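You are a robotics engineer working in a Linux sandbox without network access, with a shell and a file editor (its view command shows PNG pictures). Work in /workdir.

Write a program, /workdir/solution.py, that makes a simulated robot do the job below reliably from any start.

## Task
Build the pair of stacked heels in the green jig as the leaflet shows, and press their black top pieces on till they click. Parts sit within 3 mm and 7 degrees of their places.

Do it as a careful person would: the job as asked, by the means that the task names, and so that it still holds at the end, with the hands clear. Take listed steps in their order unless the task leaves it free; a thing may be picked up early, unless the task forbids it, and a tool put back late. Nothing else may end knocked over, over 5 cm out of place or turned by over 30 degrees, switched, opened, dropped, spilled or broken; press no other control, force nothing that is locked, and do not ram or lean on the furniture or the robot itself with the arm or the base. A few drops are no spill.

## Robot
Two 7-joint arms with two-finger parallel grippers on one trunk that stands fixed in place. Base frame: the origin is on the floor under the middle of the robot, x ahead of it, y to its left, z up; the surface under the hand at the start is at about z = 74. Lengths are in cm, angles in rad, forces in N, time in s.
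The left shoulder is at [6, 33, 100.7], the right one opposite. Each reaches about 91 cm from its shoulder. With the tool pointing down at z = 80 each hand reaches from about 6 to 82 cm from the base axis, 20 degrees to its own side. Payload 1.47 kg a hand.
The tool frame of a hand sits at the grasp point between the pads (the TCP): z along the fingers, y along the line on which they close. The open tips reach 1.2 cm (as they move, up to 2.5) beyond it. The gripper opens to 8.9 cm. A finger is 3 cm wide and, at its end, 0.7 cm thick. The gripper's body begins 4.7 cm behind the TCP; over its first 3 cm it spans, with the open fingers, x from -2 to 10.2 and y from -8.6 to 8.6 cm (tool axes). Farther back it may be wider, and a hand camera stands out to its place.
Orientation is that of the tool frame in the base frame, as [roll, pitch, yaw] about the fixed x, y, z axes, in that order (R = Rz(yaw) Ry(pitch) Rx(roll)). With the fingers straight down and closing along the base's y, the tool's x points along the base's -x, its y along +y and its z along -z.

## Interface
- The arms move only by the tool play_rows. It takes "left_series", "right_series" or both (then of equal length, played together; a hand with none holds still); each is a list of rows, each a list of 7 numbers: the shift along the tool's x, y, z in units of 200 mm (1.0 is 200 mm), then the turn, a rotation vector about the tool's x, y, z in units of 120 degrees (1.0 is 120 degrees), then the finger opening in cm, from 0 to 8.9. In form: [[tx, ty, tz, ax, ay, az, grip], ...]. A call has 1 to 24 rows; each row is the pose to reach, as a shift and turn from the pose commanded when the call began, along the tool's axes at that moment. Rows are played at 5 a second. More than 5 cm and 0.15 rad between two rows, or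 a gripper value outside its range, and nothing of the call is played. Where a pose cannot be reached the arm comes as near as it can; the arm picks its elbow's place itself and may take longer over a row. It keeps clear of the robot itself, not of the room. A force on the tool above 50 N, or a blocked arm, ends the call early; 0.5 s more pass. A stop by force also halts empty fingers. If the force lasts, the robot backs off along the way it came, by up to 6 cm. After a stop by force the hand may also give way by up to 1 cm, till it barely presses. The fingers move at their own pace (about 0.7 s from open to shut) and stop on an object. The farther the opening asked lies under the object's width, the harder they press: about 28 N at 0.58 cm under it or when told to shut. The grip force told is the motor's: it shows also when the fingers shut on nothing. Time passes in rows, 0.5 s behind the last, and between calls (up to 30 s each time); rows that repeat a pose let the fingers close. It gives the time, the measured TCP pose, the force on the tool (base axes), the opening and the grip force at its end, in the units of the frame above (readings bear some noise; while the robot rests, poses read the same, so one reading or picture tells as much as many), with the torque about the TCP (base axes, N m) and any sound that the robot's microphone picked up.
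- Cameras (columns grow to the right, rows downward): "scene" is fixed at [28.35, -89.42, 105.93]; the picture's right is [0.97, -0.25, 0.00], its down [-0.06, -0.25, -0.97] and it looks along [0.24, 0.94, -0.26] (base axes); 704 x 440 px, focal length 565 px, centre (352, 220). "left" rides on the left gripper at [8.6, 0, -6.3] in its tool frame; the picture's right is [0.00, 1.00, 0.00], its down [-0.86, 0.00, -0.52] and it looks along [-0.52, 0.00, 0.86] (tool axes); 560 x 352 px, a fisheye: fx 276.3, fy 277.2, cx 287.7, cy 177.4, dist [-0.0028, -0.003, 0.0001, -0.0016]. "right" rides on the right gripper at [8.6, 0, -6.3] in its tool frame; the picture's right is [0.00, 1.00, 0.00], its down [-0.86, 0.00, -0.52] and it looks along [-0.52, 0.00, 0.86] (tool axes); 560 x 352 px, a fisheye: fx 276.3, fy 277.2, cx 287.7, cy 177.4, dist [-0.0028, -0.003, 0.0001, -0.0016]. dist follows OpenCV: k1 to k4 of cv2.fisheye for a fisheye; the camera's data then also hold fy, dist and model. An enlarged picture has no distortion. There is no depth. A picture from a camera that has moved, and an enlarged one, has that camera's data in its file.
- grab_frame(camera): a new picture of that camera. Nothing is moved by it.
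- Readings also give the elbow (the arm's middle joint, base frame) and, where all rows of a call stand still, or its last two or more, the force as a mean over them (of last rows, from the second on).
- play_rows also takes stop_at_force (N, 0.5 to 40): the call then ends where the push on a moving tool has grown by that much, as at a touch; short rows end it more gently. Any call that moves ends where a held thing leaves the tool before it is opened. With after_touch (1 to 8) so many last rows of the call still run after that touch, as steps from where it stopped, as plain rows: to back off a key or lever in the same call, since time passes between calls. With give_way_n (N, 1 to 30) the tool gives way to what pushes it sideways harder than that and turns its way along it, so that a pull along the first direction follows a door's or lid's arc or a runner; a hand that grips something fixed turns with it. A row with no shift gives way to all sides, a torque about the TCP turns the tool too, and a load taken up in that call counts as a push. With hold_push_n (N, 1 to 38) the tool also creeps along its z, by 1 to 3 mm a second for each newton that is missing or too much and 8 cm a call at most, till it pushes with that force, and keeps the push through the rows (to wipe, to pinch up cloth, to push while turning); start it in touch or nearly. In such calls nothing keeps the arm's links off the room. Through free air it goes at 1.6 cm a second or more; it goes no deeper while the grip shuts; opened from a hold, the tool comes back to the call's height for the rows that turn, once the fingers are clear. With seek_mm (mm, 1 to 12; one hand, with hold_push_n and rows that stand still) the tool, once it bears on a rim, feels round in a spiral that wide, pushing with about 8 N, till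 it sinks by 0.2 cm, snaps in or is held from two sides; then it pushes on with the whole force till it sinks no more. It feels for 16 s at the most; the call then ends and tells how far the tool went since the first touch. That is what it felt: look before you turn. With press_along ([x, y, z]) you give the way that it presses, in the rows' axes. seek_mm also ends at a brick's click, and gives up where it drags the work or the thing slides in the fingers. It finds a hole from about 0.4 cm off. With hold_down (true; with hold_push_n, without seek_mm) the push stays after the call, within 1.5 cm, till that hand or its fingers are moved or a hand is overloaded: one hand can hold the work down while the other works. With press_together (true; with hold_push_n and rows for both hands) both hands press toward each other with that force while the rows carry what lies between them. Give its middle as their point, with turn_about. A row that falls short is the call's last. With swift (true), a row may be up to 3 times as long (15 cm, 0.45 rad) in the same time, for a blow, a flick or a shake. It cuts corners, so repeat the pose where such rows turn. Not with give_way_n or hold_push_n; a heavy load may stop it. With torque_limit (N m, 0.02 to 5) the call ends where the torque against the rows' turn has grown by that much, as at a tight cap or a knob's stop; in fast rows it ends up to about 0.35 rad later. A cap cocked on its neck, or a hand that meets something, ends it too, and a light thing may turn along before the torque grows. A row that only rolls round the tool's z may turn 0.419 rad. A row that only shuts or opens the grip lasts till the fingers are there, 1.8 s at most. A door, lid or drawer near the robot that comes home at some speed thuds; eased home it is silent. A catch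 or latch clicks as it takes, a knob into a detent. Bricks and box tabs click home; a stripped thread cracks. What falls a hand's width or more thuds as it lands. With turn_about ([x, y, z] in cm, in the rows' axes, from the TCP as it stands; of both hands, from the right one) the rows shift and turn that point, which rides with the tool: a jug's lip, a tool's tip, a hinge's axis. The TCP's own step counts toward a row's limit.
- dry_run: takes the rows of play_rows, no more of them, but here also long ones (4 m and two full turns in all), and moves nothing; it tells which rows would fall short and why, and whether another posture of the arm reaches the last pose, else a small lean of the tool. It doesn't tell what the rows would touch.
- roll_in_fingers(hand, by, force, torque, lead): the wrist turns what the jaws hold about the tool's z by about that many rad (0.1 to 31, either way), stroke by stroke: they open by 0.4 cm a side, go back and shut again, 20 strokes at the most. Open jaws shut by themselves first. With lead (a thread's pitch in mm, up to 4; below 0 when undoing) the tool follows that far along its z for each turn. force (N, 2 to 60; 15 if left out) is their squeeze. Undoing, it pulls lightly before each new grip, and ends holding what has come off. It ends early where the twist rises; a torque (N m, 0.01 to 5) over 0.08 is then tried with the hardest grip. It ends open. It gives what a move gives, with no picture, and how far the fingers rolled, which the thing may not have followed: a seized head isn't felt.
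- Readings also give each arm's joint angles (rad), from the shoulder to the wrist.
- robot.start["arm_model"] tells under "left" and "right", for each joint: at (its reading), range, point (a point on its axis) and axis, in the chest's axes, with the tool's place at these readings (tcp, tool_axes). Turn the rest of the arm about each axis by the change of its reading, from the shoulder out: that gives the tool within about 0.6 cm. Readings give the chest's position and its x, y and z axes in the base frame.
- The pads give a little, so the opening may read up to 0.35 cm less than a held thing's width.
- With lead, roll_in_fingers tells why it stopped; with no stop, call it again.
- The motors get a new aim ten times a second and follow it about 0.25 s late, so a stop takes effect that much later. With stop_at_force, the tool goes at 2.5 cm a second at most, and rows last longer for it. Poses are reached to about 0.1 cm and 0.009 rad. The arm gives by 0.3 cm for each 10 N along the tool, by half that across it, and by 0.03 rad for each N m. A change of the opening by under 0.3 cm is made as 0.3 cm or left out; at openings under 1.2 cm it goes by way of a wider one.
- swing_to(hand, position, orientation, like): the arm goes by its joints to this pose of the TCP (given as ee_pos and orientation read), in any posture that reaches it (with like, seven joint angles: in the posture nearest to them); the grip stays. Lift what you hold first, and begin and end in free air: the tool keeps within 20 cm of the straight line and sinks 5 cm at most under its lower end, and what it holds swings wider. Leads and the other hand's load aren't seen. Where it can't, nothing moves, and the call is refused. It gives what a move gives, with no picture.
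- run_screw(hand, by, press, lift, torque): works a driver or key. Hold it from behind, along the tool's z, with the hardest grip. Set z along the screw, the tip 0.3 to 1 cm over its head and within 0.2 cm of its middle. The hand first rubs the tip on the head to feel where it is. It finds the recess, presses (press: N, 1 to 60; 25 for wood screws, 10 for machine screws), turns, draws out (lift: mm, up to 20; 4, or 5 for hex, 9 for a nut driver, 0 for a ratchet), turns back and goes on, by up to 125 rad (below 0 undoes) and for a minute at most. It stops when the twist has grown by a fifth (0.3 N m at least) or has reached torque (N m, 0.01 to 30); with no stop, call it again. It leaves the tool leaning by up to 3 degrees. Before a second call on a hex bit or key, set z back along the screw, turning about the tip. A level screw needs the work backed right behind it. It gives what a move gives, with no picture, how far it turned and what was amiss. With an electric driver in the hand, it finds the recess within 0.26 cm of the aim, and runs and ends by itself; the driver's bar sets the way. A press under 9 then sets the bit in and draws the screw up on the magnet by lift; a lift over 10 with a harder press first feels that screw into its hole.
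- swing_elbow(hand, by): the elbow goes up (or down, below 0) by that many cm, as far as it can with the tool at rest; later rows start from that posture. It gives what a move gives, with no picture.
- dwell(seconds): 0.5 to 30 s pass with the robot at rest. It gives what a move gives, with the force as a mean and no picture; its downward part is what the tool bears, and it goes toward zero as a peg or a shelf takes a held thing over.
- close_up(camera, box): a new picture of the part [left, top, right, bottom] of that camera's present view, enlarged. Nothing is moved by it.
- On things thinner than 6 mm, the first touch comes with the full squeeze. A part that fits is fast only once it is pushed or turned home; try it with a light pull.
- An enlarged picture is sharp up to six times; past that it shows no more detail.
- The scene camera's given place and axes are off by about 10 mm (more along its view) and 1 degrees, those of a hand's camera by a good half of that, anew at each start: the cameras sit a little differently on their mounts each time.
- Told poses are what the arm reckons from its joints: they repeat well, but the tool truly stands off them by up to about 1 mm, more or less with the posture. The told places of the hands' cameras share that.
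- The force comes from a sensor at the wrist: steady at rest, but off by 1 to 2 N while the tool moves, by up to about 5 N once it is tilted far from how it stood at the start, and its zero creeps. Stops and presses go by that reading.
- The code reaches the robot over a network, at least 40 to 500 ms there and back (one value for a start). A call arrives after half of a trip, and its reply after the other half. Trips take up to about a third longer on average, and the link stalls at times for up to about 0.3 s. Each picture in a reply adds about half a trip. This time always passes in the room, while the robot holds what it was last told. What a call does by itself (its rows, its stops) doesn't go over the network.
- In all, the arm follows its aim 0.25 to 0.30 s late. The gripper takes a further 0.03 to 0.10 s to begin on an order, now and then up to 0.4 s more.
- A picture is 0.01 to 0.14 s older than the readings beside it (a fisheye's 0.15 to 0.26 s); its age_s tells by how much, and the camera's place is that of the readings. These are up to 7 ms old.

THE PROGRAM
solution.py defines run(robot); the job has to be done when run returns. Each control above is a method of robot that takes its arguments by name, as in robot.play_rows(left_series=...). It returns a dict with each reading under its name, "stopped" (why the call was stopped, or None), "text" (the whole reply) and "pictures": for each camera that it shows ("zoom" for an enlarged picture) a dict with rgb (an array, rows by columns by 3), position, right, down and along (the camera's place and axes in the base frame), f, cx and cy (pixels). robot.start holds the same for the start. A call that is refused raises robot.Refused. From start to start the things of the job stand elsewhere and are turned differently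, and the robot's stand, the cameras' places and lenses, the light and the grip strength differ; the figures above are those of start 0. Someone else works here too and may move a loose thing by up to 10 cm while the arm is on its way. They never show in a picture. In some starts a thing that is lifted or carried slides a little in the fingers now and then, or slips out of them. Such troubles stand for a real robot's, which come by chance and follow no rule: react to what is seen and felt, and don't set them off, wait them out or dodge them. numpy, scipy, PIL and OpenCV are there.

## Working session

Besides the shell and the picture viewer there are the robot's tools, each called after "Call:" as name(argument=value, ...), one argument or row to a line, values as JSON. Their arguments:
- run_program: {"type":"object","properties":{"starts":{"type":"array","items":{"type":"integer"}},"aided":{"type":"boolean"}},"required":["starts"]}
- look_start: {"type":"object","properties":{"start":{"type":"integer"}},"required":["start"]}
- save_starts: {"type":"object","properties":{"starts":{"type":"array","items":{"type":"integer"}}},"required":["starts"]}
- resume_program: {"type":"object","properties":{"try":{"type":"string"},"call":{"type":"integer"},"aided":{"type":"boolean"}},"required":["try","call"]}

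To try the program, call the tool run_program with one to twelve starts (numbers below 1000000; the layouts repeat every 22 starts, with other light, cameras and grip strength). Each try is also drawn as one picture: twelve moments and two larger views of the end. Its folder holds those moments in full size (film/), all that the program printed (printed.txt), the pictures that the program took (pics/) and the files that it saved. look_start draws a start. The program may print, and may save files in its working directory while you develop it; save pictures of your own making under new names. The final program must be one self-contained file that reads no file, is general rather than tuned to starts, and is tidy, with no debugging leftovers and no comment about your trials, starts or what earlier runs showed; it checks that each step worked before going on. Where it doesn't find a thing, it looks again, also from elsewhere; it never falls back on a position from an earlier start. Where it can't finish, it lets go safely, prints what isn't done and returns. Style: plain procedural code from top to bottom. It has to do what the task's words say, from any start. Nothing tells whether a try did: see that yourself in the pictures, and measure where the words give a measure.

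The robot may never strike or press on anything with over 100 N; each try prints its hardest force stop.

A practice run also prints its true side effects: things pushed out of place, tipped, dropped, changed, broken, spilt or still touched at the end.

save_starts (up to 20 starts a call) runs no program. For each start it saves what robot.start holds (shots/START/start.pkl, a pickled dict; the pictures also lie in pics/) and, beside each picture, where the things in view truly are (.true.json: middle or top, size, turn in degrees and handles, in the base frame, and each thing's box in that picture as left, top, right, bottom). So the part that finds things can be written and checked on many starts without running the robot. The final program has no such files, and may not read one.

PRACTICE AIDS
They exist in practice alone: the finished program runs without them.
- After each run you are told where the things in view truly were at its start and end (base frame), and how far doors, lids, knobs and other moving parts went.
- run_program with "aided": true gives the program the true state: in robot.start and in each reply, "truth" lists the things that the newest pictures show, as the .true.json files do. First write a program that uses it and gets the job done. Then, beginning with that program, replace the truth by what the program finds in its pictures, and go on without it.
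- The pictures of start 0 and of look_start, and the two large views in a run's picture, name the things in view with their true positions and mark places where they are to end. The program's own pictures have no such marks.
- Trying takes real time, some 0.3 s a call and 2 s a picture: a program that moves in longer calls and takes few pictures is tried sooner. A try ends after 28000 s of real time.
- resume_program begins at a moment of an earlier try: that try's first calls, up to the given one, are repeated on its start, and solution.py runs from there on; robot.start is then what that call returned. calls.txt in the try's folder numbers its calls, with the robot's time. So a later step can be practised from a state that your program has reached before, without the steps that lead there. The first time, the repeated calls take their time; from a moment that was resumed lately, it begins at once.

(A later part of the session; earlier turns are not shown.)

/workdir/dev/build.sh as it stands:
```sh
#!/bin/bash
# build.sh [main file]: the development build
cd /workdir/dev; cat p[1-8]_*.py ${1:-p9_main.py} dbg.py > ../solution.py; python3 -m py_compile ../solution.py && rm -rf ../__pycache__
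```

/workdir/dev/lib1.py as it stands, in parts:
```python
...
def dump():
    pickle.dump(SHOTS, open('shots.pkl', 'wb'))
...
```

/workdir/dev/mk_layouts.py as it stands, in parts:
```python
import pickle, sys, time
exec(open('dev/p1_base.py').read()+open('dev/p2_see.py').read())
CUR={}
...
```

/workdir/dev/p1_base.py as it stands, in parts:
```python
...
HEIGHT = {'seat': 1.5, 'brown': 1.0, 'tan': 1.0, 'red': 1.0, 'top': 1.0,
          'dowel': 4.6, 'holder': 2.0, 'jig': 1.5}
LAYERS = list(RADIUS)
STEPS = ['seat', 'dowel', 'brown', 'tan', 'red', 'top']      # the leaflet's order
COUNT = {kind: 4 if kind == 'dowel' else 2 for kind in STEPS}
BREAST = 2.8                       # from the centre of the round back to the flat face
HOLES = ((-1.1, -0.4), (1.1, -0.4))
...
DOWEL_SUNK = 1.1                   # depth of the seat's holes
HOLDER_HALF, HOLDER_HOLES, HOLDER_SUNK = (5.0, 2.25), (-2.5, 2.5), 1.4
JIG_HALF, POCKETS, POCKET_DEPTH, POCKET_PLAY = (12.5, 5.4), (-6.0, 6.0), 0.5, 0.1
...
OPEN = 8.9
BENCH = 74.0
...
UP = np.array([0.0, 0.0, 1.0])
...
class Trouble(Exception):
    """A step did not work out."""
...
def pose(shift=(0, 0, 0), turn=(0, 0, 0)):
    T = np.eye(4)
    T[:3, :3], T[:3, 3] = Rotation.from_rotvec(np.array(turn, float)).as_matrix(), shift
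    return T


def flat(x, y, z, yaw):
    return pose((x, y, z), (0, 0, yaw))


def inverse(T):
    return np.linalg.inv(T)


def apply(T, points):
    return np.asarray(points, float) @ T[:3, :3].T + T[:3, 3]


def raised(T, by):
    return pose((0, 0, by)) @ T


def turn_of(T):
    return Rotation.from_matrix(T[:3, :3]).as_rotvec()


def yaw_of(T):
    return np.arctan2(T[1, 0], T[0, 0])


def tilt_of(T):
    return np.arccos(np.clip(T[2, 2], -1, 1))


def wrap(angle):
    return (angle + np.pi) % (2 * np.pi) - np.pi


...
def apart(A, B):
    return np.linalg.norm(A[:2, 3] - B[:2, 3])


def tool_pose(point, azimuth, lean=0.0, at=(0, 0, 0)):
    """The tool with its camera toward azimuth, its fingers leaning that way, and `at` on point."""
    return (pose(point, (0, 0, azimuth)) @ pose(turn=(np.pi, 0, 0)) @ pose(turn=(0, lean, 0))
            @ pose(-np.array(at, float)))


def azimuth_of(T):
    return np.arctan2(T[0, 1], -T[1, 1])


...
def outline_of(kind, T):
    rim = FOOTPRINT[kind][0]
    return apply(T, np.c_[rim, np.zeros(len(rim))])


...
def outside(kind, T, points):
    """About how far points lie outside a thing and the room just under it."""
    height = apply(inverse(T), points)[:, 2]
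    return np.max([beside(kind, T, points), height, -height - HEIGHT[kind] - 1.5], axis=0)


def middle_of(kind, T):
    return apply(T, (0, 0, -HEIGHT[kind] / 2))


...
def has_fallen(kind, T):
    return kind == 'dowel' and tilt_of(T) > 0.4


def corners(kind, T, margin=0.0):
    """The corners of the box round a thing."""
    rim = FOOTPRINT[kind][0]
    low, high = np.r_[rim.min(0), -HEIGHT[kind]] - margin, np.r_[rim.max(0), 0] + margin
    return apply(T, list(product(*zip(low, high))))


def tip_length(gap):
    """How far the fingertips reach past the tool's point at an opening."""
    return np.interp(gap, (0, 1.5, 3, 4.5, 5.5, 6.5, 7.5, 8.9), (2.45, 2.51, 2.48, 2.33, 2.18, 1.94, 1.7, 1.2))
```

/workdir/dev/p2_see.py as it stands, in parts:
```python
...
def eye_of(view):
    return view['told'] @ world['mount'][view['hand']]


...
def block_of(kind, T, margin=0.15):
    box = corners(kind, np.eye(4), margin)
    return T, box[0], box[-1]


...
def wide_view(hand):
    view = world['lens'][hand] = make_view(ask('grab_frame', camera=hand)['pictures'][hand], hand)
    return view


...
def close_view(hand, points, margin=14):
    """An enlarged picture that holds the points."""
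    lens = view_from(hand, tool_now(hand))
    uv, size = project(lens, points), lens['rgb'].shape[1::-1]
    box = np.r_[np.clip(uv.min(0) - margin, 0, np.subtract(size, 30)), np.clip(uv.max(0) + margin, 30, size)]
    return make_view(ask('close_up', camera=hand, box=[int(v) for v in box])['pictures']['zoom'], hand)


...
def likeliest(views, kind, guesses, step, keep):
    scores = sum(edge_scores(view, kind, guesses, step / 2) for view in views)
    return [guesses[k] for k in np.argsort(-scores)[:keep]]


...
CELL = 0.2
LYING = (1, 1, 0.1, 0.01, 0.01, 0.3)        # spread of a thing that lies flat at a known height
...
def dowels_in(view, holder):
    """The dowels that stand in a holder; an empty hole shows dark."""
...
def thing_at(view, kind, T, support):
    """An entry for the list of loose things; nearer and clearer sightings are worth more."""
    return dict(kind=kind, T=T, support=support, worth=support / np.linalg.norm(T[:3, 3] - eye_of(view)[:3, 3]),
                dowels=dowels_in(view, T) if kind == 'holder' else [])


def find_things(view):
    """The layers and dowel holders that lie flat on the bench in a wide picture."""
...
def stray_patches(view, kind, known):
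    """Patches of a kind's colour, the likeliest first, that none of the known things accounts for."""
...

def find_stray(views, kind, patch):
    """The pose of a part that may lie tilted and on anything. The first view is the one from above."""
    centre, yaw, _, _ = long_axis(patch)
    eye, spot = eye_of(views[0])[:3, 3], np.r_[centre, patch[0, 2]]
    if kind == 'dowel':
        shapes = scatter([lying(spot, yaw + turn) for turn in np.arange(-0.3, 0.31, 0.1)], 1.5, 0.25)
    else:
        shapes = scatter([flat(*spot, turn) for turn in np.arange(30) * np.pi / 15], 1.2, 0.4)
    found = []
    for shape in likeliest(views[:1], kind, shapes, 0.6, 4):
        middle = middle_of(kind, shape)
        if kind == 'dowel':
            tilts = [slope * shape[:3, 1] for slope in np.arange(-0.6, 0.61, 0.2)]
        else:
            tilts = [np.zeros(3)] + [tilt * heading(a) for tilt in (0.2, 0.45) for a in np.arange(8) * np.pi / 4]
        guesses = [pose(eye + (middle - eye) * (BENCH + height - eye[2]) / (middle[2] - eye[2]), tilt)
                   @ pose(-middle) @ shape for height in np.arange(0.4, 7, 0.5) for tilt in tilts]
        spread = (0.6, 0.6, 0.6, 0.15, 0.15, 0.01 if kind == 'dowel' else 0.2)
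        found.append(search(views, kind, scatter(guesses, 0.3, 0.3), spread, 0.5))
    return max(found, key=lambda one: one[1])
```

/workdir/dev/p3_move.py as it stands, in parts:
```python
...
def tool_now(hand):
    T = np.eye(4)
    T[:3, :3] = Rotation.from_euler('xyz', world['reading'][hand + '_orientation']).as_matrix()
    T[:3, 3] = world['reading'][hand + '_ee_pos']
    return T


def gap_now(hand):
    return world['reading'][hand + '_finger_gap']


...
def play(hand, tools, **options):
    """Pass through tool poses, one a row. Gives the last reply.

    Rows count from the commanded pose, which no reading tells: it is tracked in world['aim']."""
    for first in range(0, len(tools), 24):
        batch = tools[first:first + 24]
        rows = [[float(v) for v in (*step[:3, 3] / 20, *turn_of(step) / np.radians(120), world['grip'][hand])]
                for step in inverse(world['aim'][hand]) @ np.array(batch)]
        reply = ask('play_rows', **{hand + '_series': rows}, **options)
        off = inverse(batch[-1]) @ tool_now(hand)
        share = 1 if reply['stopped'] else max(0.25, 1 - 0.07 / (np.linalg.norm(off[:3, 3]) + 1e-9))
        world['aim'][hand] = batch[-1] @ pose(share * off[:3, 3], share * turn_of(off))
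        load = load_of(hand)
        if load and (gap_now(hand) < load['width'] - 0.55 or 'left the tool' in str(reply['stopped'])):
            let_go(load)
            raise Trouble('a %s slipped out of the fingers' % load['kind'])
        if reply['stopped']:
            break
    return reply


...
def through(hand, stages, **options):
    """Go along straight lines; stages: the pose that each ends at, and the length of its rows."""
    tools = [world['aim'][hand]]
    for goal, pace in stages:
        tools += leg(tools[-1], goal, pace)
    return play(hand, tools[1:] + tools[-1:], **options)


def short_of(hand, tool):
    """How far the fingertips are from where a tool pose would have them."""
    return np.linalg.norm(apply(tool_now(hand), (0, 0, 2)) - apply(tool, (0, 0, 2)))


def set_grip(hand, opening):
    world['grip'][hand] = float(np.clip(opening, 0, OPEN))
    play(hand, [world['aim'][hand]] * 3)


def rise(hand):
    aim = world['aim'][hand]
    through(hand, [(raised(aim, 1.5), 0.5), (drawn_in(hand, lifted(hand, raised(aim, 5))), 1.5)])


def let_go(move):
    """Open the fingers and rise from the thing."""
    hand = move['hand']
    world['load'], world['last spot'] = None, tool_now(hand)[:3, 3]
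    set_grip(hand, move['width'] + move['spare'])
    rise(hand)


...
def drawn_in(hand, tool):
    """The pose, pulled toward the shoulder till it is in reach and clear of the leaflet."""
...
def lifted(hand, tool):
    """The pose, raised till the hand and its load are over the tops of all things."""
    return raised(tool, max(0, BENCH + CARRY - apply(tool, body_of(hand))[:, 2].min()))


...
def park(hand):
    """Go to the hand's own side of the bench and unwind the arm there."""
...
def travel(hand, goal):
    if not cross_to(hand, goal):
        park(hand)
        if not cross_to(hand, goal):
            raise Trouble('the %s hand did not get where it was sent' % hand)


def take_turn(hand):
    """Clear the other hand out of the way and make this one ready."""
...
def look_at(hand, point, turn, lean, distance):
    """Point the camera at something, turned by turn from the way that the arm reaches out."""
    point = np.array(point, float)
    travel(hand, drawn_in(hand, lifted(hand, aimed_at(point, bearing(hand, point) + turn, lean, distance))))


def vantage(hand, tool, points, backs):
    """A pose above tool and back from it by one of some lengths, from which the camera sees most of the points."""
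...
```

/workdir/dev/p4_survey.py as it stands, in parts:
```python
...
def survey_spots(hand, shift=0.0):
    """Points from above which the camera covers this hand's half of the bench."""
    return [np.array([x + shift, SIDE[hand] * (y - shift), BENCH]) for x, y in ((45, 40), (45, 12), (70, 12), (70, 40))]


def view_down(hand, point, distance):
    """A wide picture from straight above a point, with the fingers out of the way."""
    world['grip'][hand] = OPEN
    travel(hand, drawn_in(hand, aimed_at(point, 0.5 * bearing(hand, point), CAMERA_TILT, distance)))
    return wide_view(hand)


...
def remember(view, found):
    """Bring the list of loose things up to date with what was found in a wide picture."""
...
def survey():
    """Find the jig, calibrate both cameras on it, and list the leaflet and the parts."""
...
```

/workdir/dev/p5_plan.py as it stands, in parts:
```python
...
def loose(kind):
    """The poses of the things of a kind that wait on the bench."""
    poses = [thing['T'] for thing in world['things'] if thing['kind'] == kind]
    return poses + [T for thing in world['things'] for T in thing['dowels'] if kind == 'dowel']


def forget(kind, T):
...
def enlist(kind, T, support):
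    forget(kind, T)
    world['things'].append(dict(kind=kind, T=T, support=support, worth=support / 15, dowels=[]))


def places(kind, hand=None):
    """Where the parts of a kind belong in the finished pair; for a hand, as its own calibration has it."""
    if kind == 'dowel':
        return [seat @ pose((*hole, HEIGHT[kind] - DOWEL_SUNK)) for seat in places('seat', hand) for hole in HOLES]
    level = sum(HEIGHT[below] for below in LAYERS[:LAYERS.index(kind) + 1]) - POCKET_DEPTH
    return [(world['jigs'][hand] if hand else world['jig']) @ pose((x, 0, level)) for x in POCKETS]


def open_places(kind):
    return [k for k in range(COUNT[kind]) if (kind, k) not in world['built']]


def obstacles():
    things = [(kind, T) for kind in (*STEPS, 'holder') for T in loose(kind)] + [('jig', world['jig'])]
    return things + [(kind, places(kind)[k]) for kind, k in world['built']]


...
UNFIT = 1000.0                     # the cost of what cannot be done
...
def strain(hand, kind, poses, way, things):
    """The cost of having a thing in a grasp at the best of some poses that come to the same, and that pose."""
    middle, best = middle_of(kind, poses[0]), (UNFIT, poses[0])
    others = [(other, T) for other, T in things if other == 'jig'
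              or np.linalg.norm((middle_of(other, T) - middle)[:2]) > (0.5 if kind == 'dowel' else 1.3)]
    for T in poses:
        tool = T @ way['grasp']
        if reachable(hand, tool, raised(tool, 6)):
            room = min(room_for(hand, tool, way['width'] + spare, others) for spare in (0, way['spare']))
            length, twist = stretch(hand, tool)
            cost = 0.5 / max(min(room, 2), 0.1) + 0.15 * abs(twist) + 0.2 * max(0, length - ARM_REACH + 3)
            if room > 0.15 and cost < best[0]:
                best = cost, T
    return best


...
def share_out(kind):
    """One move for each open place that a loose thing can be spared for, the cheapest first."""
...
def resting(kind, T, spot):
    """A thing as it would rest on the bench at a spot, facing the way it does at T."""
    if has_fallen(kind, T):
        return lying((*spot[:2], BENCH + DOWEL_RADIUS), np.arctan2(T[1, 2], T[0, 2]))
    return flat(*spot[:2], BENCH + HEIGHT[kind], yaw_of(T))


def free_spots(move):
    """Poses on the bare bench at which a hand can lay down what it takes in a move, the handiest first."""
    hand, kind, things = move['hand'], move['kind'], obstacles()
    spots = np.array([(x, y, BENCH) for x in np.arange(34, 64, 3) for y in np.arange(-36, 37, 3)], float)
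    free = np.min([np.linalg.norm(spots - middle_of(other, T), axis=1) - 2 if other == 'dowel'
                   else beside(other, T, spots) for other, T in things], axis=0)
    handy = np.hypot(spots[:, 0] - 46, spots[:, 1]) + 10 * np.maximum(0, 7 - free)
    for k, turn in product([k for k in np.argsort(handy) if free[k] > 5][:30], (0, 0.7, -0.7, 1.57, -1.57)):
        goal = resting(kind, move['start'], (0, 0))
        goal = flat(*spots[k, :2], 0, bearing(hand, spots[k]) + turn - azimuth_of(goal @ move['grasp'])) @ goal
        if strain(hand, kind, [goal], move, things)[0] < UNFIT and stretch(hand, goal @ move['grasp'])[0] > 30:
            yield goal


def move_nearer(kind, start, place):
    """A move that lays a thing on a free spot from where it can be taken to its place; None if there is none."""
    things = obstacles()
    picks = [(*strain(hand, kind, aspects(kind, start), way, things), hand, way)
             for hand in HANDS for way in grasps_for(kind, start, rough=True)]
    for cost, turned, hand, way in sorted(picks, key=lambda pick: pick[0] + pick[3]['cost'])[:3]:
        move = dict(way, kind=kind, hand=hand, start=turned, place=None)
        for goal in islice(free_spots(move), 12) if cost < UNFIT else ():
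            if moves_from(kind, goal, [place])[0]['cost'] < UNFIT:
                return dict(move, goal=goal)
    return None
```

```bash
cd /workdir; python3 - <<'E'
def sub(f, a, b):
    s=open(f).read(); assert s.count(a)==1,(f,a,s.count(a)); open(f,'w').write(s.replace(a,b))
f='dev/p2_see.py'
sub(f,'''def find_stray(views, kind, patch):
    """The pose of a part that may lie tilted and on anything. The first view is the one from above."""''','''def find_stray(above, views, kind, patch):
    """The pose of a part that may lie tilted and on anything, from its patch in a view from above and two more."""''')
sub(f,"eye_of(views[0])[:3, 3], np.r_","eye_of(above)[:3, 3], np.r_")
sub(f,"likeliest(views[:1], kind","likeliest([above], kind")
f='dev/p5_plan.py'
sub(f,'''            if room > 0.15 and''','''            cost += 3 * sum(np.abs(tool - failed).max() < 0.4 for failed in world['failed'])
            if room > 0.15 and''')
sub(f,'''def obstacles():''','''def lacking(kind):
    return len(loose(kind)) < len(open_places(kind))


def obstacles():''')
sub(f,'''def free_spots(''','''def settled(kind, T):
    """A measured pose, made level if the thing seems to rest on the bench."""
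    rest = resting(kind, T, middle_of(kind, T))
    level = tilt_of(inverse(rest) @ T) < 0.06 and abs(middle_of(kind, T)[2] - middle_of(kind, rest)[2]) < 0.35
    return rest if level else T


def free_spots(''')
E
cat > dev/p6_handle.py <<'E'
# ---------------------------------------------------------------- taking and laying down
def find_again(hand, kind, T):
    """Measure a loose thing from just above it. If it is not there any more, the list learns of it."""
    holders = [thing['T'] for thing in world['things']
               if kind == 'dowel' and any(np.linalg.norm((dowel - T)[:3, 3]) < 0.5 for dowel in thing['dowels'])]
    listed, known = ('holder', holders[0]) if holders else (kind, T)
    wide = wide_view(hand)
    found = find_things(wide)
    guess, spread = known, (0.3, 0.3, 0.2, 0.03, 0.03, 0.1)
    if listed == 'dowel':
        spread = (0.1, 0.4, 0.4, 0.1, 0.02, 0.01) if has_fallen(kind, T) else (0.3, 0.3, 0.1, 0.02, 0.02, 0.01)
    elif settled(listed, known) is not known:
        near = [thing['T'] for thing in found if thing['kind'] == listed and apart(thing['T'], known) < 3]
        guess, spread = min(near or [known], key=lambda one: apart(one, known)), LYING
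    view = close_view(hand, np.vstack([corners(listed, guess, 0.5), corners(kind, T, 0.5)]))
    seen, support = fit([view], listed, guess, spread, 0.4)
    thing = thing_at(view, listed, settled(listed, seen), support)
    forget(listed, known)
    there = support > (0.5 if listed == 'dowel' else 0.6)
    if there:
        world['things'].append(thing)
    remember(wide, found)
    if holders:
        poses = [flat(*dowel[:3, 3], yaw_of(T)) for dowel in thing['dowels']]
    else:
        poses = [thing['T']]
    for now in poses if there else ():
        if apart(now, T) < 1 and np.linalg.norm(turn_of(inverse(T) @ now)) < 0.3:
            return now
    raise Trouble('a %s is not where it was' % kind)


def take(move):
    """Pinch a loose thing and make it the hand's load."""
    hand, kind = move['hand'], move['kind']
    take_turn(hand)
    world['grip'][hand], world['last spot'] = move['width'] + move['spare'], middle_of(kind, move['start'])
    travel(hand, vantage(hand, move['start'] @ move['grasp'], corners(kind, move['start']), (0, 4, -4)))
    T = find_again(hand, kind, move['start'])
    if strain(hand, kind, [T], move, obstacles())[0] >= UNFIT:
        raise Trouble('something now lies in the way to a %s' % kind)
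    tool = T @ move['grasp']
    through(hand, [(lifted(hand, tool), 1.5), (raised(tool, 1.2), 0.5), (tool, 0.2)], stop_at_force=5)
    if short_of(hand, tool) < 0.3:
        set_grip(hand, move['width'] - 0.8)
    if abs(gap_now(hand) - move['width']) > 0.45:
        world['failed'].append(tool)
        let_go(move)
        raise Trouble('the fingers did not get hold of a %s' % kind)
    forget(kind, T)
    world['load'], world['click'] = move, False


def lay_down(move, T):
    """Set the load down on the bench at a free spot."""
    hand, tool = move['hand'], T @ move['grasp']
    travel(hand, lifted(hand, tool))
    through(hand, [(raised(tool, 1.5), 0.5), (raised(tool, -0.5), 0.15)], stop_at_force=4)
    let_go(move)
    enlist(move['kind'], T, 0.6)


def set_aside(move):
    """Get rid of the load on a free spot; failing that, right where the hand is."""
    spot = next(free_spots(move), None)
    if spot is not None:
        return lay_down(move, spot)
    lower(move['hand'], BENCH, 4, 0.3)
    let_go(move)


def lower(hand, level, force, pace):
    """Sink straight down to a height unless something pushes back. Gives how far above it the tool stays."""
    aim = world['aim'][hand]
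    through(hand, [(raised(aim, level - aim[2, 3]), pace)], stop_at_force=force)
    return tool_now(hand)[2, 3] - level


# ---------------------------------------------------------------- measuring the load and its place
def load_in(view, move):
    """The grasp as a picture shows it, and its support. The load may have slid and turned between the pads."""
    kind, tool, held, axes = move['kind'], view['tool'], inverse(move['grasp']), np.abs(move['grasp'][:3, :3])
    T, support = fit([view], kind, tool @ held, np.r_[axes @ (0.2, 0.1, 0.06), axes @ (0.01, 0.015, 0.02)])
    if support < 0.7:
        pivot = pose((0, 0, tip_length(move['width']) - 0.6))
        guesses = [tool @ pose((x, 0, z)) @ pivot @ pose(turn=(0, turn, 0)) @ inverse(pivot) @ held for x, z, turn
                   in product(np.arange(-1.2, 1.3, 0.3), np.arange(-0.3, 1.3, 0.3), np.arange(-0.4, 0.41, 0.08))]
        slid = search([view], kind, guesses, np.r_[axes @ (0.5, 0.1, 0.5), axes @ (0.03, 0.1, 0.05)], 0.3, keep=8)
        if slid[1] > max(0.5, support + (0.08 if kind == 'dowel' else 0.04)):
            T, support = slid
    return inverse(T) @ tool, support


def measure_load(view, move):
    """Bring the grasp up to date. A load that shows badly is held up before the green of the jig."""
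    hand, kind = move['hand'], move['kind']
    grasp, support = load_in(view, move)
    eye = eye_of(view)[:3, 3]
    ray = middle_of(kind, view['tool'] @ inverse(grasp)) - eye
    shift = world['jig'][:3, 3] - eye - ray * (world['jig'][2, 3] - eye[2]) / min(ray[2], -0.1)
    if support < (0.72 if kind == 'dowel' else 0.6) and np.linalg.norm(shift) < 20:
        travel(hand, drawn_in(hand, lifted(hand, pose(shift) @ view['tool'])))
        again = load_in(close_view(hand, corners(kind, tool_now(hand) @ inverse(move['grasp']), 1.5)), move)
        grasp, support = max((grasp, support), again, key=lambda one: one[1])
    if support > 0.5:
        move['grasp'] = grasp


def measure_place(view, move):
    """The poses at which the load enters its place and at which it is to end.

    A lift or top piece enters over the tips of the loose dowels, but has to end square over the seat."""
    kind, hand, k = move['kind'], move['hand'], move['place']
    goal, heel = places(kind, hand)[k], k // 2 if kind == 'dowel' else k
    pins = {j: places('dowel', hand)[j] for j in (2 * heel, 2 * heel + 1) if ('dowel', j) in world['built']}
    load = [block_of(kind, view['tool'] @ inverse(move['grasp']))]
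    if kind == 'seat':
        below, guess = 'pocket', raised(goal, POCKET_DEPTH - HEIGHT['seat'])
    else:
        below = 'seat' if kind == 'dowel' else LAYERS[LAYERS.index(kind) - 1]
        guess = places(below, hand)[heel]
    found, support = fit([view], below, guess, (0.3, 0.3, 0.04, 0.003, 0.003, 0.04), 0.4,
                         load + [block_of('dowel', T, 0.1) for T in pins.values()])
    if support < 0.5:
        found = guess
    if kind == 'dowel':
        return [flat(*apply(found, (*HOLES[k % 2], 0))[:2], goal[2, 3], yaw_of(move['goal']))] * 2
    mouth = end = flat(*found[:2, 3], goal[2, 3], yaw_of(found))
    if below in ('pocket', 'seat'):
        goal = end
    tips = [fit([view], 'tip', flat(*apply(found, (*hole, 0))[:2], pin[2, 3], 0), (0.08, 0.08, 0.04, 0.01, 0.01, 0.01),
                0.2, load + [block_of(below, found, 0)]) for hole, pin in zip(HOLES, pins.values())]
    if tips and min(support for _, support in tips) > 0.55:
        first, second = (T[:2, 3] for T, _ in tips)
        turn = wrap(np.arctan2(*(second - first)[::-1]) - yaw_of(found))
        mouth = flat(*(first + second) / 2, goal[2, 3], yaw_of(found) + turn / 2) @ pose((0, -HOLES[0][1], 0))
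    off = inverse(goal) @ end
    return mouth, goal @ flat(*off[:3, 3] / 3, yaw_of(off) / 3)


def line_up(move):
    """Hold the load beside its place, where the camera sees both, and measure them."""
    hand, kind, k = move['hand'], move['kind'], move['place']
    seat = places('seat')[k // 2 if kind == 'dowel' else k]
    wanted = np.vstack([outline_of('seat', seat), corners(kind, move['goal'])])
    travel(hand, vantage(hand, move['goal'] @ move['grasp'], wanted, (5, 7, 3, 0, -3)))
    view = close_view(hand, np.vstack([corners(kind, tool_now(hand) @ inverse(move['grasp']), 1.0),
                                       corners('seat', seat, 0.3), wanted]))
    measure_load(view, move)
    return measure_place(view, move)


# ---------------------------------------------------------------- placing
NUDGES = [(0, 0), (0, 0), (0.16, 0), (-0.16, 0), (0, 0.13), (0, -0.13), (0.34, 0), (-0.34, 0)]


def entry(kind):
    """How far above its place a part first meets what it goes into."""
    if kind in ('seat', 'dowel'):
        return POCKET_DEPTH if kind == 'seat' else DOWEL_SUNK
    return places('dowel')[0][2, 3] - places(kind)[0][2, 3] + HEIGHT[kind]


def feel_in(move, mouth, end):
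    """Lower the load into its place, stopping at a touch. Tells whether it went in."""
    hand, kind = move['hand'], move['kind']
    mouth, end = raised(mouth @ move['grasp'], entry(kind)), end @ move['grasp']
    through(hand, [(lifted(hand, mouth), 0.5), (raised(mouth, 0.45), 0.5)], stop_at_force=5)
    if short_of(hand, raised(mouth, 0.45)) > 0.3:
        return False
    for force in (3.5,) if kind in ('seat', 'top') else (3.5, 6):
        if lower(hand, mouth[2, 3] - 0.45, force, 0.1) < (0.32 if kind == 'top' else 0.2):
            break
    else:
        return False
    if kind not in ('seat', 'dowel'):
        through(hand, [(raised(end, tool_now(hand)[2, 3] + 0.05 - end[2, 3]), 0.1)])
    beyond = 0.5 if kind == 'dowel' else 0.15
    for force in (4, 7, 9):
        left = lower(hand, end[2, 3] - beyond, force, 0.2) - beyond
        if left < (0.35 if kind == 'top' else 0.2):
            break
    return kind != 'dowel' or left < 0.5


def sits(hand, kind, k):
    """Whether the camera sees a part in its place."""
    goal = places(kind, hand)[k]
    if kind == 'dowel':
        spread, blocks = (0.1, 0.1, 0.1, 0.02, 0.02, 0.01), [block_of('seat', places('seat', hand)[k // 2], 0)]
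    else:
        spread = (0.15, 0.15, 0.05, 0.005, 0.005, 0.04)
        blocks = [block_of('dowel', T) for T in places('dowel', hand) if kind not in ('seat', 'top')]
    T, support = fit([close_view(hand, corners(kind, goal, 1.0))], kind, goal, spread, 0.4, blocks)
    off = inverse(goal) @ T
    return support > 0.58 and np.linalg.norm(off[:3, 3]) < 0.4 and np.linalg.norm(turn_of(off)) < 0.09


def put(move):
    """Bring the load into its place in the jig, let go of it and look whether it sits."""
    hand, kind, k = move['hand'], move['kind'], move['place']
    for nudge in NUDGES:
        mouth, end = line_up(move)
        shift = pose(flat(0, 0, 0, azimuth_of(end @ move['grasp']))[:3, :2] @ nudge)
        if feel_in(move, shift @ mouth, shift @ end):
            break
        rise(hand)
        take_turn(hand)
    else:
        world['failed'].append(move['goal'] @ move['grasp'])
        raise Trouble('a %s does not go into its place' % kind)
    let_go(move)
    if kind != 'top' and not sits(hand, kind, k):
        raise Trouble('a %s does not sit in its place' % kind)
    world['built'].append((kind, k))


def press(k):
    """Press a top piece on with the shut fingertips, harder and harder till it clicks."""
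    place, things = places('top')[k], obstacles()
    ways = [dict(grasp=tool_pose((0, HOLES[0][1], 0), turn, np.radians(lean), (-1.5 * (lean > 0), 0, tip_length(0))),
                 width=0.0, spare=0.0, cost=lean + abs(np.sin(turn)))
            for turn in np.arange(4) * np.pi / 2 for lean in (0, 12, 24)]
    cost, hand, way = min(((way['cost'] + strain(hand, 'top', [place], way, things)[0] + (hand != world['busy']), hand, way)
                           for hand in HANDS for way in ways), key=lambda one: one[0])
    if cost >= UNFIT:
        raise Trouble('no hand reaches a top piece to press it')
    tool = places('top', hand)[k] @ way['grasp']
    push = dict(give_way_n=2, press_along=[float(v) for v in -tool[2, :3]])
    take_turn(hand)
    world['grip'][hand] = 0.0
    travel(hand, lifted(hand, tool))
    through(hand, [(raised(tool, 1.2), 0.5), (raised(tool, -0.5), 0.1)], stop_at_force=5)
    for force in (12, 22, 30, 38, 45):
        if world['click'] or not -0.4 < tool_now(hand)[2, 3] - tool[2, 3] < (0.8 if force == 12 else 0.45):
            break
        if force <= 38:
            play(hand, [world['aim'][hand]] * 14, hold_push_n=force, **push)
        else:
            through(hand, [(raised(world['aim'][hand], -0.55), 0.05)], give_way_n=2)
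    play(hand, [world['aim'][hand]] * 14, hold_push_n=2, **push)
    rise(hand)
    if not world['click']:
        world['built'].remove(('top', k))
        enlist('top', raised(place, 0.1), 0.6)
        raise Trouble('a top piece did not click')
    world['pressed'].append(k)


E
cat > dev/p9_main.py <<'E'
# ---------------------------------------------------------------- looking for a lost part
def could_be_there(kind, T):
    """Whether a part at T would be clear of the bench, the jig and the things that are known."""
    middle = middle_of(kind, T)
    return (corners(kind, T)[:, 2].min() > BENCH - 0.6 and outside('jig', world['jig'], middle[None])[0] > 0.05
            and all(np.linalg.norm(middle_of(*thing) - middle) > 0.6 for thing in obstacles() if thing[0] != 'jig'))


def hunt(hand, kind, spot, distance):
    """Look down at a spot, and from two more sides at whatever may be a stray part there."""
    above = view_down(hand, spot, distance)
    found = find_things(above)
    remember(above, [thing for thing in found if thing['kind'] != kind])
    for thing in world['things']:
        if thing['kind'] == 'holder' and kind == 'dowel' and apart(thing['T'], pose(spot)) < 15:
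            thing['dowels'] = dowels_in(close_view(hand, corners('holder', thing['T'], 1.0)), thing['T'])
    for patch in stray_patches(above, kind, obstacles())[:3]:
        if not lacking(kind):
            return
        middle, views = patch.mean(0) + UP, []
        for turn in (-0.9, 0.9):
            look_at(hand, middle, turn, 0, 22)
            views.append(close_view(hand, middle + list(product((-4.5, 4.5), (-4.5, 4.5), (-2, 4)))))
        T, support = find_stray(above, views, kind, patch)
        if support > 0.5 and could_be_there(kind, T):
            enlist(kind, settled(kind, T), support)
    if lacking(kind):
        remember(above, found)


def look_for(kind):
    """Find the parts that are lacking: in their places, round where the hand last worked, on the whole bench."""
    hand, last = world['busy'], np.r_[world['last spot'][:2], BENCH]
    world['grip'][hand] = OPEN
    for k in open_places(kind) if kind == world['step'] else ():
        place = places(kind)[k]
        if lacking(kind) and apart(place, pose(last)) < 10:
            look_at(hand, middle_of(kind, place), 0, 0, 18)
            if sits(hand, kind, k):
                world['built'].append((kind, k))
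    spots = [(hand, last, 30)] + [(side, spot, 36) for shift in (0, 6) for side in sorted(HANDS, key=hand.__ne__)
                                  for spot in sorted(survey_spots(side, shift), key=lambda p: np.linalg.norm(p - last))]
    for side, spot, distance in spots:
        if not lacking(kind):
            return
        take_turn(side)
        hunt(side, kind, spot, distance)
    if lacking(kind):
        raise Trouble('a %s cannot be found' % kind)


# ---------------------------------------------------------------- the job
def advance(kind):
    """Do the next thing that the parts of a kind need; tells whether there was any.

    Before their step has come, that is only to bring nearer those that no hand can take straight to the jig."""
    if world['load']:
        set_aside(world['load'])
    if lacking(kind):
        look_for(kind)
    for k in range(COUNT['top']):
        if ('top', k) in world['built'] and k not in world['pressed']:
            press(k)
    moves = [move for move in share_out(kind) if kind == world['step'] or move['cost'] >= UNFIT]
    if not moves:
        return False
    move = moves[0] if moves[0]['cost'] < UNFIT else move_nearer(kind, moves[0]['start'], moves[0]['place'])
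    if move is None:
        raise Trouble('a %s cannot be reached' % kind)
    take(move)
    if move['place'] is None:
        lay_down(move, move['goal'])
    else:
        put(move)
    return True


def persist(kind, tries):
    """Go on with the parts of a kind till they need nothing more or too much has gone wrong. Gives the last trouble."""
    for _ in range(tries + 3 * COUNT[kind]):
        try:
            if not advance(kind):
                return None
        except Trouble as trouble:
            print('Trouble: %s.' % trouble)
            tries -= 1
            if tries == 0:
                return trouble
    return Trouble('the %s step does not come to an end' % kind)


def build():
    survey()
    for kind in LAYERS:
        persist(kind, 2)
    for kind in STEPS:
        world['step'] = kind
        trouble = persist(kind, 8)
        if trouble:
            raise trouble


def finish():
    """Put down what is still held and move both hands clear."""
    try:
        if world['load']:
            set_aside(world['load'])
        if world['busy']:
            park(world['busy'])
    except Trouble as trouble:
        print('While clearing the hands: %s.' % trouble)


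def run(robot):
    start = robot.start
    chest, axes = np.array(start['chest position']), np.array(start['chest axes'])
    world.update(robot=robot, reading=start, leaflet=None, busy='right', step=None, load=None, click=False,
                 things=[], built=[], pressed=[], failed=[], lens={},
                 grip=dict.fromkeys(HANDS, OPEN), mount={hand: np.eye(4) for hand in HANDS},
                 shoulder={hand: chest + np.array(start['arm_model'][hand]['point'][0]) @ axes for hand in HANDS})
    world['aim'] = {hand: tool_now(hand) for hand in HANDS}
    world['last spot'] = np.array([55.0, 0.0, BENCH])
    try:
        build()
    except Trouble as trouble:
        print('Giving up: %s.' % trouble)
    finish()
    undone = ['%d %s' % (len(open_places(kind)), NAME[kind]) for kind in STEPS if open_places(kind)]
    if len(world['pressed']) == COUNT['top']:
        print('Both heels are built and their top pieces have clicked on.')
    else:
        print('Not placed: %s. Top pieces not pressed on: %d.' % (', '.join(undone) or 'nothing', COUNT['top'] - len(world['pressed'])))
E
python3 - <<'E'
import re
f='/workdir/dev/p1_base.py'; s=open(f).read()
s=s.replace("BREAST = 2.8 ","NAME = {'seat': 'seat', 'dowel': 'dowel', 'brown': 'brown lift', 'tan': 'tan lift', 'red': 'red lift', 'top': 'top piece'}\nBREAST = 2.8 ",1)
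open(f,'w').write(s)
for f in ('p3_move','p6_handle','p9_main'):
    f='/workdir/dev/%s.py'%f; s=open(f).read()
    s=re.sub(r"' % kind\)", "' % NAME[kind])", s).replace("' % load['kind'])","' % NAME[load['kind']])")
    open(f,'w').write(s)
E
cat > dev/dbg.py <<'E'


# ======================= development wrapper =======================
import pickle as _pk, time as _tm, traceback as _tb, builtins as _bi
np.set_printoptions(precision=2, suppress=True, linewidth=200)
_T0 = _tm.time(); _N = [0]; _VIEWS = []; _TRUTH = {}; _SAID = []
def log(*a):
    with open('log.txt', 'a') as f: _bi.print('[%d %.0f]' % (_N[0], world.get('reading', {}).get('time', 0)), *a, file=f)
def print(*a): log('PRINT', *a); _SAID.append('[%d] ' % _N[0] + ' '.join(map(str, a)))
def ps(T):
    return 'None' if T is None else '(%.2f %.2f %.2f | %.1f %.1f %.1f)' % (*T[:3, 3], *np.degrees(Rotation.from_matrix(T[:3, :3]).as_euler('xyz')))
_KNOWN = ('time', 'left', 'right', 'chest', 'truth')
class _Spy:
    def __init__(s, r): s.r = r; s.start = r.start; s.Refused = r.Refused
    def __getattr__(s, name):
        def call(**kw):
            _N[0] += 1
            try: r = getattr(s.r, name)(**kw)
            except s.Refused as e: log('REFUSED', name, e); raise
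            if name not in ('grab_frame', 'close_up'):
                h = 'left' if 'left_series' in kw or kw.get('hand') == 'left' else 'right'
                odd = [l.replace('the force on the tool changed by as much as was asked', 'touch')[:(30 if 'as was asked' in l else 160)] for l in r['text'].split('\n') if l and (not l.startswith(_KNOWN) or ' hand ' in l)]
                log('  .', name[:5], h[0], len(kw.get(h + '_series', [])), ' '.join('%s=%s' % (k[:4], v) for k, v in kw.items() if isinstance(v, (int, float))), r.get(h + '_ee_pos'), 'F', r.get(h + '_contact_force'), 'gap', r.get(h + '_finger_gap'), 'J', ' '.join('%.1f' % j for j in r.get(h + '_joint angles', [])), odd or '')
            if r.get('truth'): _TRUTH['last'] = r['truth']
            return r
        return call
def _t(t): return '%s%s y%s t%s' % (t['name'][5:9], t['centre'], t['yaw'], t['tilt'])
def truth_near(T, d=3):
    return ' '.join(_t(t) for t in sorted(_TRUTH.get('last', []), key=lambda t: t['centre'][2]) if np.hypot(*(np.array(t['centre'][:2]) - T[:2, 3])) < d)
_mv = make_view
def make_view(picture, hand):
    v = _mv(picture, hand); v['n'] = _N[0]; v['fits'] = []; v['gap'] = gap_now(hand); v['mount'] = world['mount'].get(hand); v['truth'] = _TRUTH.get('last')
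    _VIEWS.append({k: x for k, x in v.items() if k not in ('image', 'rgb')} | {'jpg': cv2.imencode('.png', v['rgb'])[1]}); return v
_fit = fit; _search = search; _depth = [0]; _LAST = []
def fit(views, kind, guess, spread, span=0.3, blocks=()):
    T, s = _fit(views, kind, guess, spread, span, blocks)
    if not _depth[0]:
        _LAST.append((kind, T, s))
        for view in views: view['fits'].append((kind, T, s, blocks, guess, eye_of(view)))
    return T, s
def search(views, kind, guesses, spread, step, keep=3):
    _depth[0] += 1
    T, s = _search(views, kind, guesses, spread, step, keep)
    _depth[0] -= 1
    _LAST.append((kind, T, s))
    for view in views: view['fits'].append((kind, T, s, (), guesses[len(guesses) // 2], eye_of(view)))
    return T, s
def _wrap(name, before=None, after=None):
    f = globals()[name]
    def g(*a, **k):
        n = len(_LAST); state = before(*a, **k) if before else None; r = 'EXC'
        try: r = f(*a, **k); return r
        finally:
            if after: after(r, _LAST[n:], state, *a, **k)
    globals()[name] = g
def _sup(fits): return ' '.join('%s %.2f' % (f[0], f[2]) for f in fits)
_wrap('survey', after=lambda r, F, s: [log('mount', h, ps(world['mount'][h]), 'jig', ps(world.get('jigs', {}).get(h)), [t['kind'][:2] for t in world['things']]) for h in HANDS])
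_wrap('take', before=lambda m: log('=====', m['kind'], m['hand'], m['place'], '%.1f' % m['cost'], ps(m['start']), ps(m['goal']), ps(m['grasp'])))
_wrap('find_again', after=lambda r, F, s, h, kind, T: log('again', _sup(F[-1:]), ps(F[-1][1]) if F else '', truth_near(T, 2.5)))
_wrap('measure_load', before=lambda v, m: m['grasp'], after=lambda r, F, g, v, m: log('load', ps(g @ inverse(m['grasp'])), _sup(F), ps(v['tool'] @ inverse(m['grasp'])), truth_near(v['tool'] @ inverse(m['grasp']), 1.0)))
_wrap('measure_place', after=lambda r, F, s, v, m: log('place', _sup(F), *([ps(x) for x in r] if r != 'EXC' else []), 'cal', places(m['kind'], m['hand'])[m['place']][:2, 3]))
_wrap('feel_in', after=lambda r, F, s, m, mouth, end: log('feel', m['kind'], r, (tool_now(m['hand']) - end @ m['grasp'])[:3, 3]))
_wrap('sits', after=lambda r, F, s, h, kind, k: log('sits', r, _sup(F), ps(F[-1][1]) if F else '', truth_near(places(kind)[k], 1.0)))
_wrap('press', before=lambda k: log('===== press', k))
_wrap('look_for', before=lambda kind: log('===== look for', kind, world['last spot']))
_wrap('stray_patches', after=lambda r, F, s, v, kind, known: log('patches', [(p.mean(0)[:2].round(1).tolist(), round(len(p) * CELL ** 2, 1)) for p in r] if r != 'EXC' else r, 'TRUTH', ' '.join(_t(t) for t in _TRUTH.get('last', []) if np.hypot(*(np.array(t['centre'][:2]) - world['last spot'][:2])) < 12)))
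_wrap('find_stray', after=lambda r, F, s, above, views, kind, patch: log('stray', _sup(F), (ps(r[0]), middle_of(kind, r[0]), truth_near(pose(middle_of(kind, r[0])), 2)) if r != 'EXC' else r))
_run = run
def run(robot):
    try:
        _run(_Spy(robot))
    except BaseException:
        log(_tb.format_exc()); _bi.print(_tb.format_exc()[-400:])
    log('real time', _tm.time() - _T0)
    _bi.print('\n'.join(_SAID[-12:]))
    _pk.dump(dict(views=_VIEWS,
                  world={k: x for k, x in world.items() if k not in ('robot', 'lens', 'reading')}), open('views.pkl', 'wb'))
E
cat > dev/lg.sh <<'E'
#!/bin/bash
# lg.sh run_start [from-pattern] [width]: the log without the plain moves
sed -n "/${2:-mount left}/,\$p" /workdir/runs/$1/log.txt | grep -v '  \. .*[0-9] $' | cut -c1-${3:-200}
E
sed -i "s/dict(way, kind=kind, hand=hand, start=turned, place=None)/dict(way, cost=cost, kind=kind, hand=hand, start=turned, place=None)/" dev/p5_plan.py
cat > dev/t_plan.py <<'E'
import pickle, sys, time, glob
exec(''.join(open(f).read() for f in sorted(glob.glob('dev/p[1-5]_*.py'))))
L=pickle.load(open('dev/layouts.pkl','rb'))
def desc(m):
    if m is None or m['cost']>=UNFIT: return 'X'
    g=m['grasp']; return '%s%d/%d:%.1f'%(m['hand'][0], round(np.degrees(azimuth_of(g if m['kind']!='dowel' else m['goal']@g))), round(np.degrees(np.arccos(-g[2,2]))), m['cost'])
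def setup(st):
    import copy
    world.update(built=[], failed=[], shoulder={'left':np.array([6,33,100.7]),'right':np.array([6,-33,100.7])}, **copy.deepcopy(L[st]))
    for t in world['things']: t['dowels']=[t['T']@pose((x,0,3.2)) for x in HOLDER_HOLES] if t['kind']=='holder' else []
if __name__=='__main__':
  for st in map(int,sys.argv[1:]):
    setup(st); t0=time.time(); out=[]
    for kind in LAYERS:
        for m in share_out(kind):
            if m['cost']>=UNFIT:
                r=move_nearer(kind,m['start'],m['place']); out.append('[%s %s]'%(kind,desc(r)))
                if r: forget(kind,m['start']); enlist(kind,r['goal'],1)
    for kind in STEPS:
        while open_places(kind):
            m=share_out(kind)[0]; out.append(kind[:2]+' '+desc(m)); forget(kind,m['start']); world['built'].append((kind,m['place']))
    print(st,'%.0fs'%(time.time()-t0),' | '.join(out))
E
dev/build.sh; python3 -m pyflakes solution.py 2>&1 | head; python3 dev/t_plan.py 0 1 2 3 4 5 6 7 8 9 10 11
```

```text
python3.13: No module named pyflakes
0 8s se r180/0:3.1 | se l0/20:5.1 | do r22/0:0.7 | do l-22/0:0.7 | do r68/0:1.4 | do l68/0:1.6 | br r180/0:1.0 | br l180/0:1.1 | ta r180/0:0.8 | ta l180/0:0.9 | re r180/0:0.7 | re r180/0:1.0 | to l0/0:0.9 | to r0/10:2.1
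1 6s se r0/0:3.2 | se r180/0:3.4 | do r23/0:0.7 | do r69/0:1.5 | do l-44/10:1.7 | do l-67/10:3.0 | br r180/0:0.9 | br r-90/20:3.4 | ta l0/0:0.7 | ta r180/0:0.8 | re r180/10:1.6 | re r-90/20:3.4 | to l0/0:0.7 | to r0/10:2.4
2 6s [top r-90/40:0.8] | se r180/0:3.0 | se r0/0:3.0 | do r22/0:0.7 | do r-68/0:1.6 | do l-45/20:2.8 | do l-68/20:4.4 | br r180/0:1.0 | br l180/0:1.4 | ta l0/0:1.1 | ta r180/0:1.3 | re r0/0:0.8 | re r180/0:1.0 | to r180/0:0.9 | to l0/0:1.2
3 8s se l0/0:3.0 | se r180/0:3.0 | do r22/0:0.7 | do l-45/0:1.0 | do r-68/0:1.5 | do l68/10:3.4 | br r180/0:0.9 | br r0/0:1.0 | ta r180/0:0.9 | ta l0/0:0.9 | re r180/0:0.9 | re r180/0:1.2 | to l0/0:0.7 | to r180/0:1.0
4 7s [seat r-90/20:0.8] | se r180/0:3.0 | se l180/0:3.0 | do r46/0:0.7 | do r69/0:1.4 | do l-21/10:1.7 | do l69/10:3.0 | br r180/0:0.9 | br l0/0:0.9 | ta r180/0:1.2 | ta l0/0:1.4 | re l180/0:0.9 | re r0/0:1.0 | to r0/0:0.9 | to l180/0:0.9
5 8s se r180/0:3.3 | se l0/0:3.3 | do l-22/0:0.7 | do r22/0:0.7 | do r68/0:1.4 | do l-68/0:1.5 | br l180/0:1.1 | br r90/10:2.6 | ta r180/0:0.7 | ta l0/0:0.8 | re r0/0:0.8 | re r0/0:1.2 | to r180/0:0.7 | to r180/0:1.0
6 5s [tan r180/30:0.3] | se r0/0:3.1 | se r0/0:3.2 | do l-22/0:0.7 | do r22/0:0.8 | do l68/0:1.8 | do r-68/10:2.8 | br l0/0:0.9 | br r0/0:1.1 | ta r180/0:0.7 | ta l0/20:2.6 | re l180/0:0.9 | re r180/0:1.1 | to r0/0:0.8 | to l180/0:0.9
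7 4s se r180/0:3.0 | se r90/10:4.8 | do l-22/0:0.7 | do r22/0:1.2 | do l68/0:1.6 | do r-68/10:2.8 | br l0/0:0.9 | br r0/0:1.0 | ta l0/0:0.8 | ta r180/0:0.9 | re r180/0:0.8 | re r180/0:1.2 | to r180/0:0.8 | to l180/0:0.9
8 4s [tan r-90/30:0.7] | [top r-143/50:0.6] | se r0/0:3.1 | se r0/0:3.1 | do r22/0:0.7 | do l-22/0:0.8 | do r68/0:1.5 | do l68/0:2.0 | br r0/0:1.1 | br r180/0:1.1 | ta r180/0:0.7 | ta l90/0:1.6 | re r0/0:0.9 | re r180/0:1.0 | to r180/0:0.8 | to l180/0:1.3
9 3s se r0/0:3.1 | se r0/0:3.1 | do l-45/0:0.7 | do l-68/0:1.4 | do r22/10:2.0 | do r68/10:3.0 | br l0/0:1.0 | br r0/0:1.0 | ta r180/0:0.7 | ta r180/0:1.2 | re l0/0:0.7 | re r180/0:0.9 | to r180/0:0.7 | to r0/0:0.8
10 4s se l0/0:2.9 | se l180/0:3.2 | do r22/0:0.7 | do l-22/0:0.7 | do r68/0:1.4 | do l-68/0:1.4 | br r180/0:1.1 | br l0/0:1.1 | ta r180/0:0.8 | ta r180/20:2.6 | re l0/0:0.9 | re r180/0:0.9 | to r180/0:0.8 | to r180/10:1.8
11 4s se r0/0:3.1 | se l0/0:3.1 | do r23/0:0.7 | do r23/0:0.7 | do l-67/0:1.4 | do r69/0:1.6 | br r180/0:1.1 | br l180/10:2.3 | ta r180/0:0.7 | ta r180/0:0.7 | re r0/0:0.9 | re r0/0:0.9 | to r180/0:0.9 | to l0/0:1.0
```

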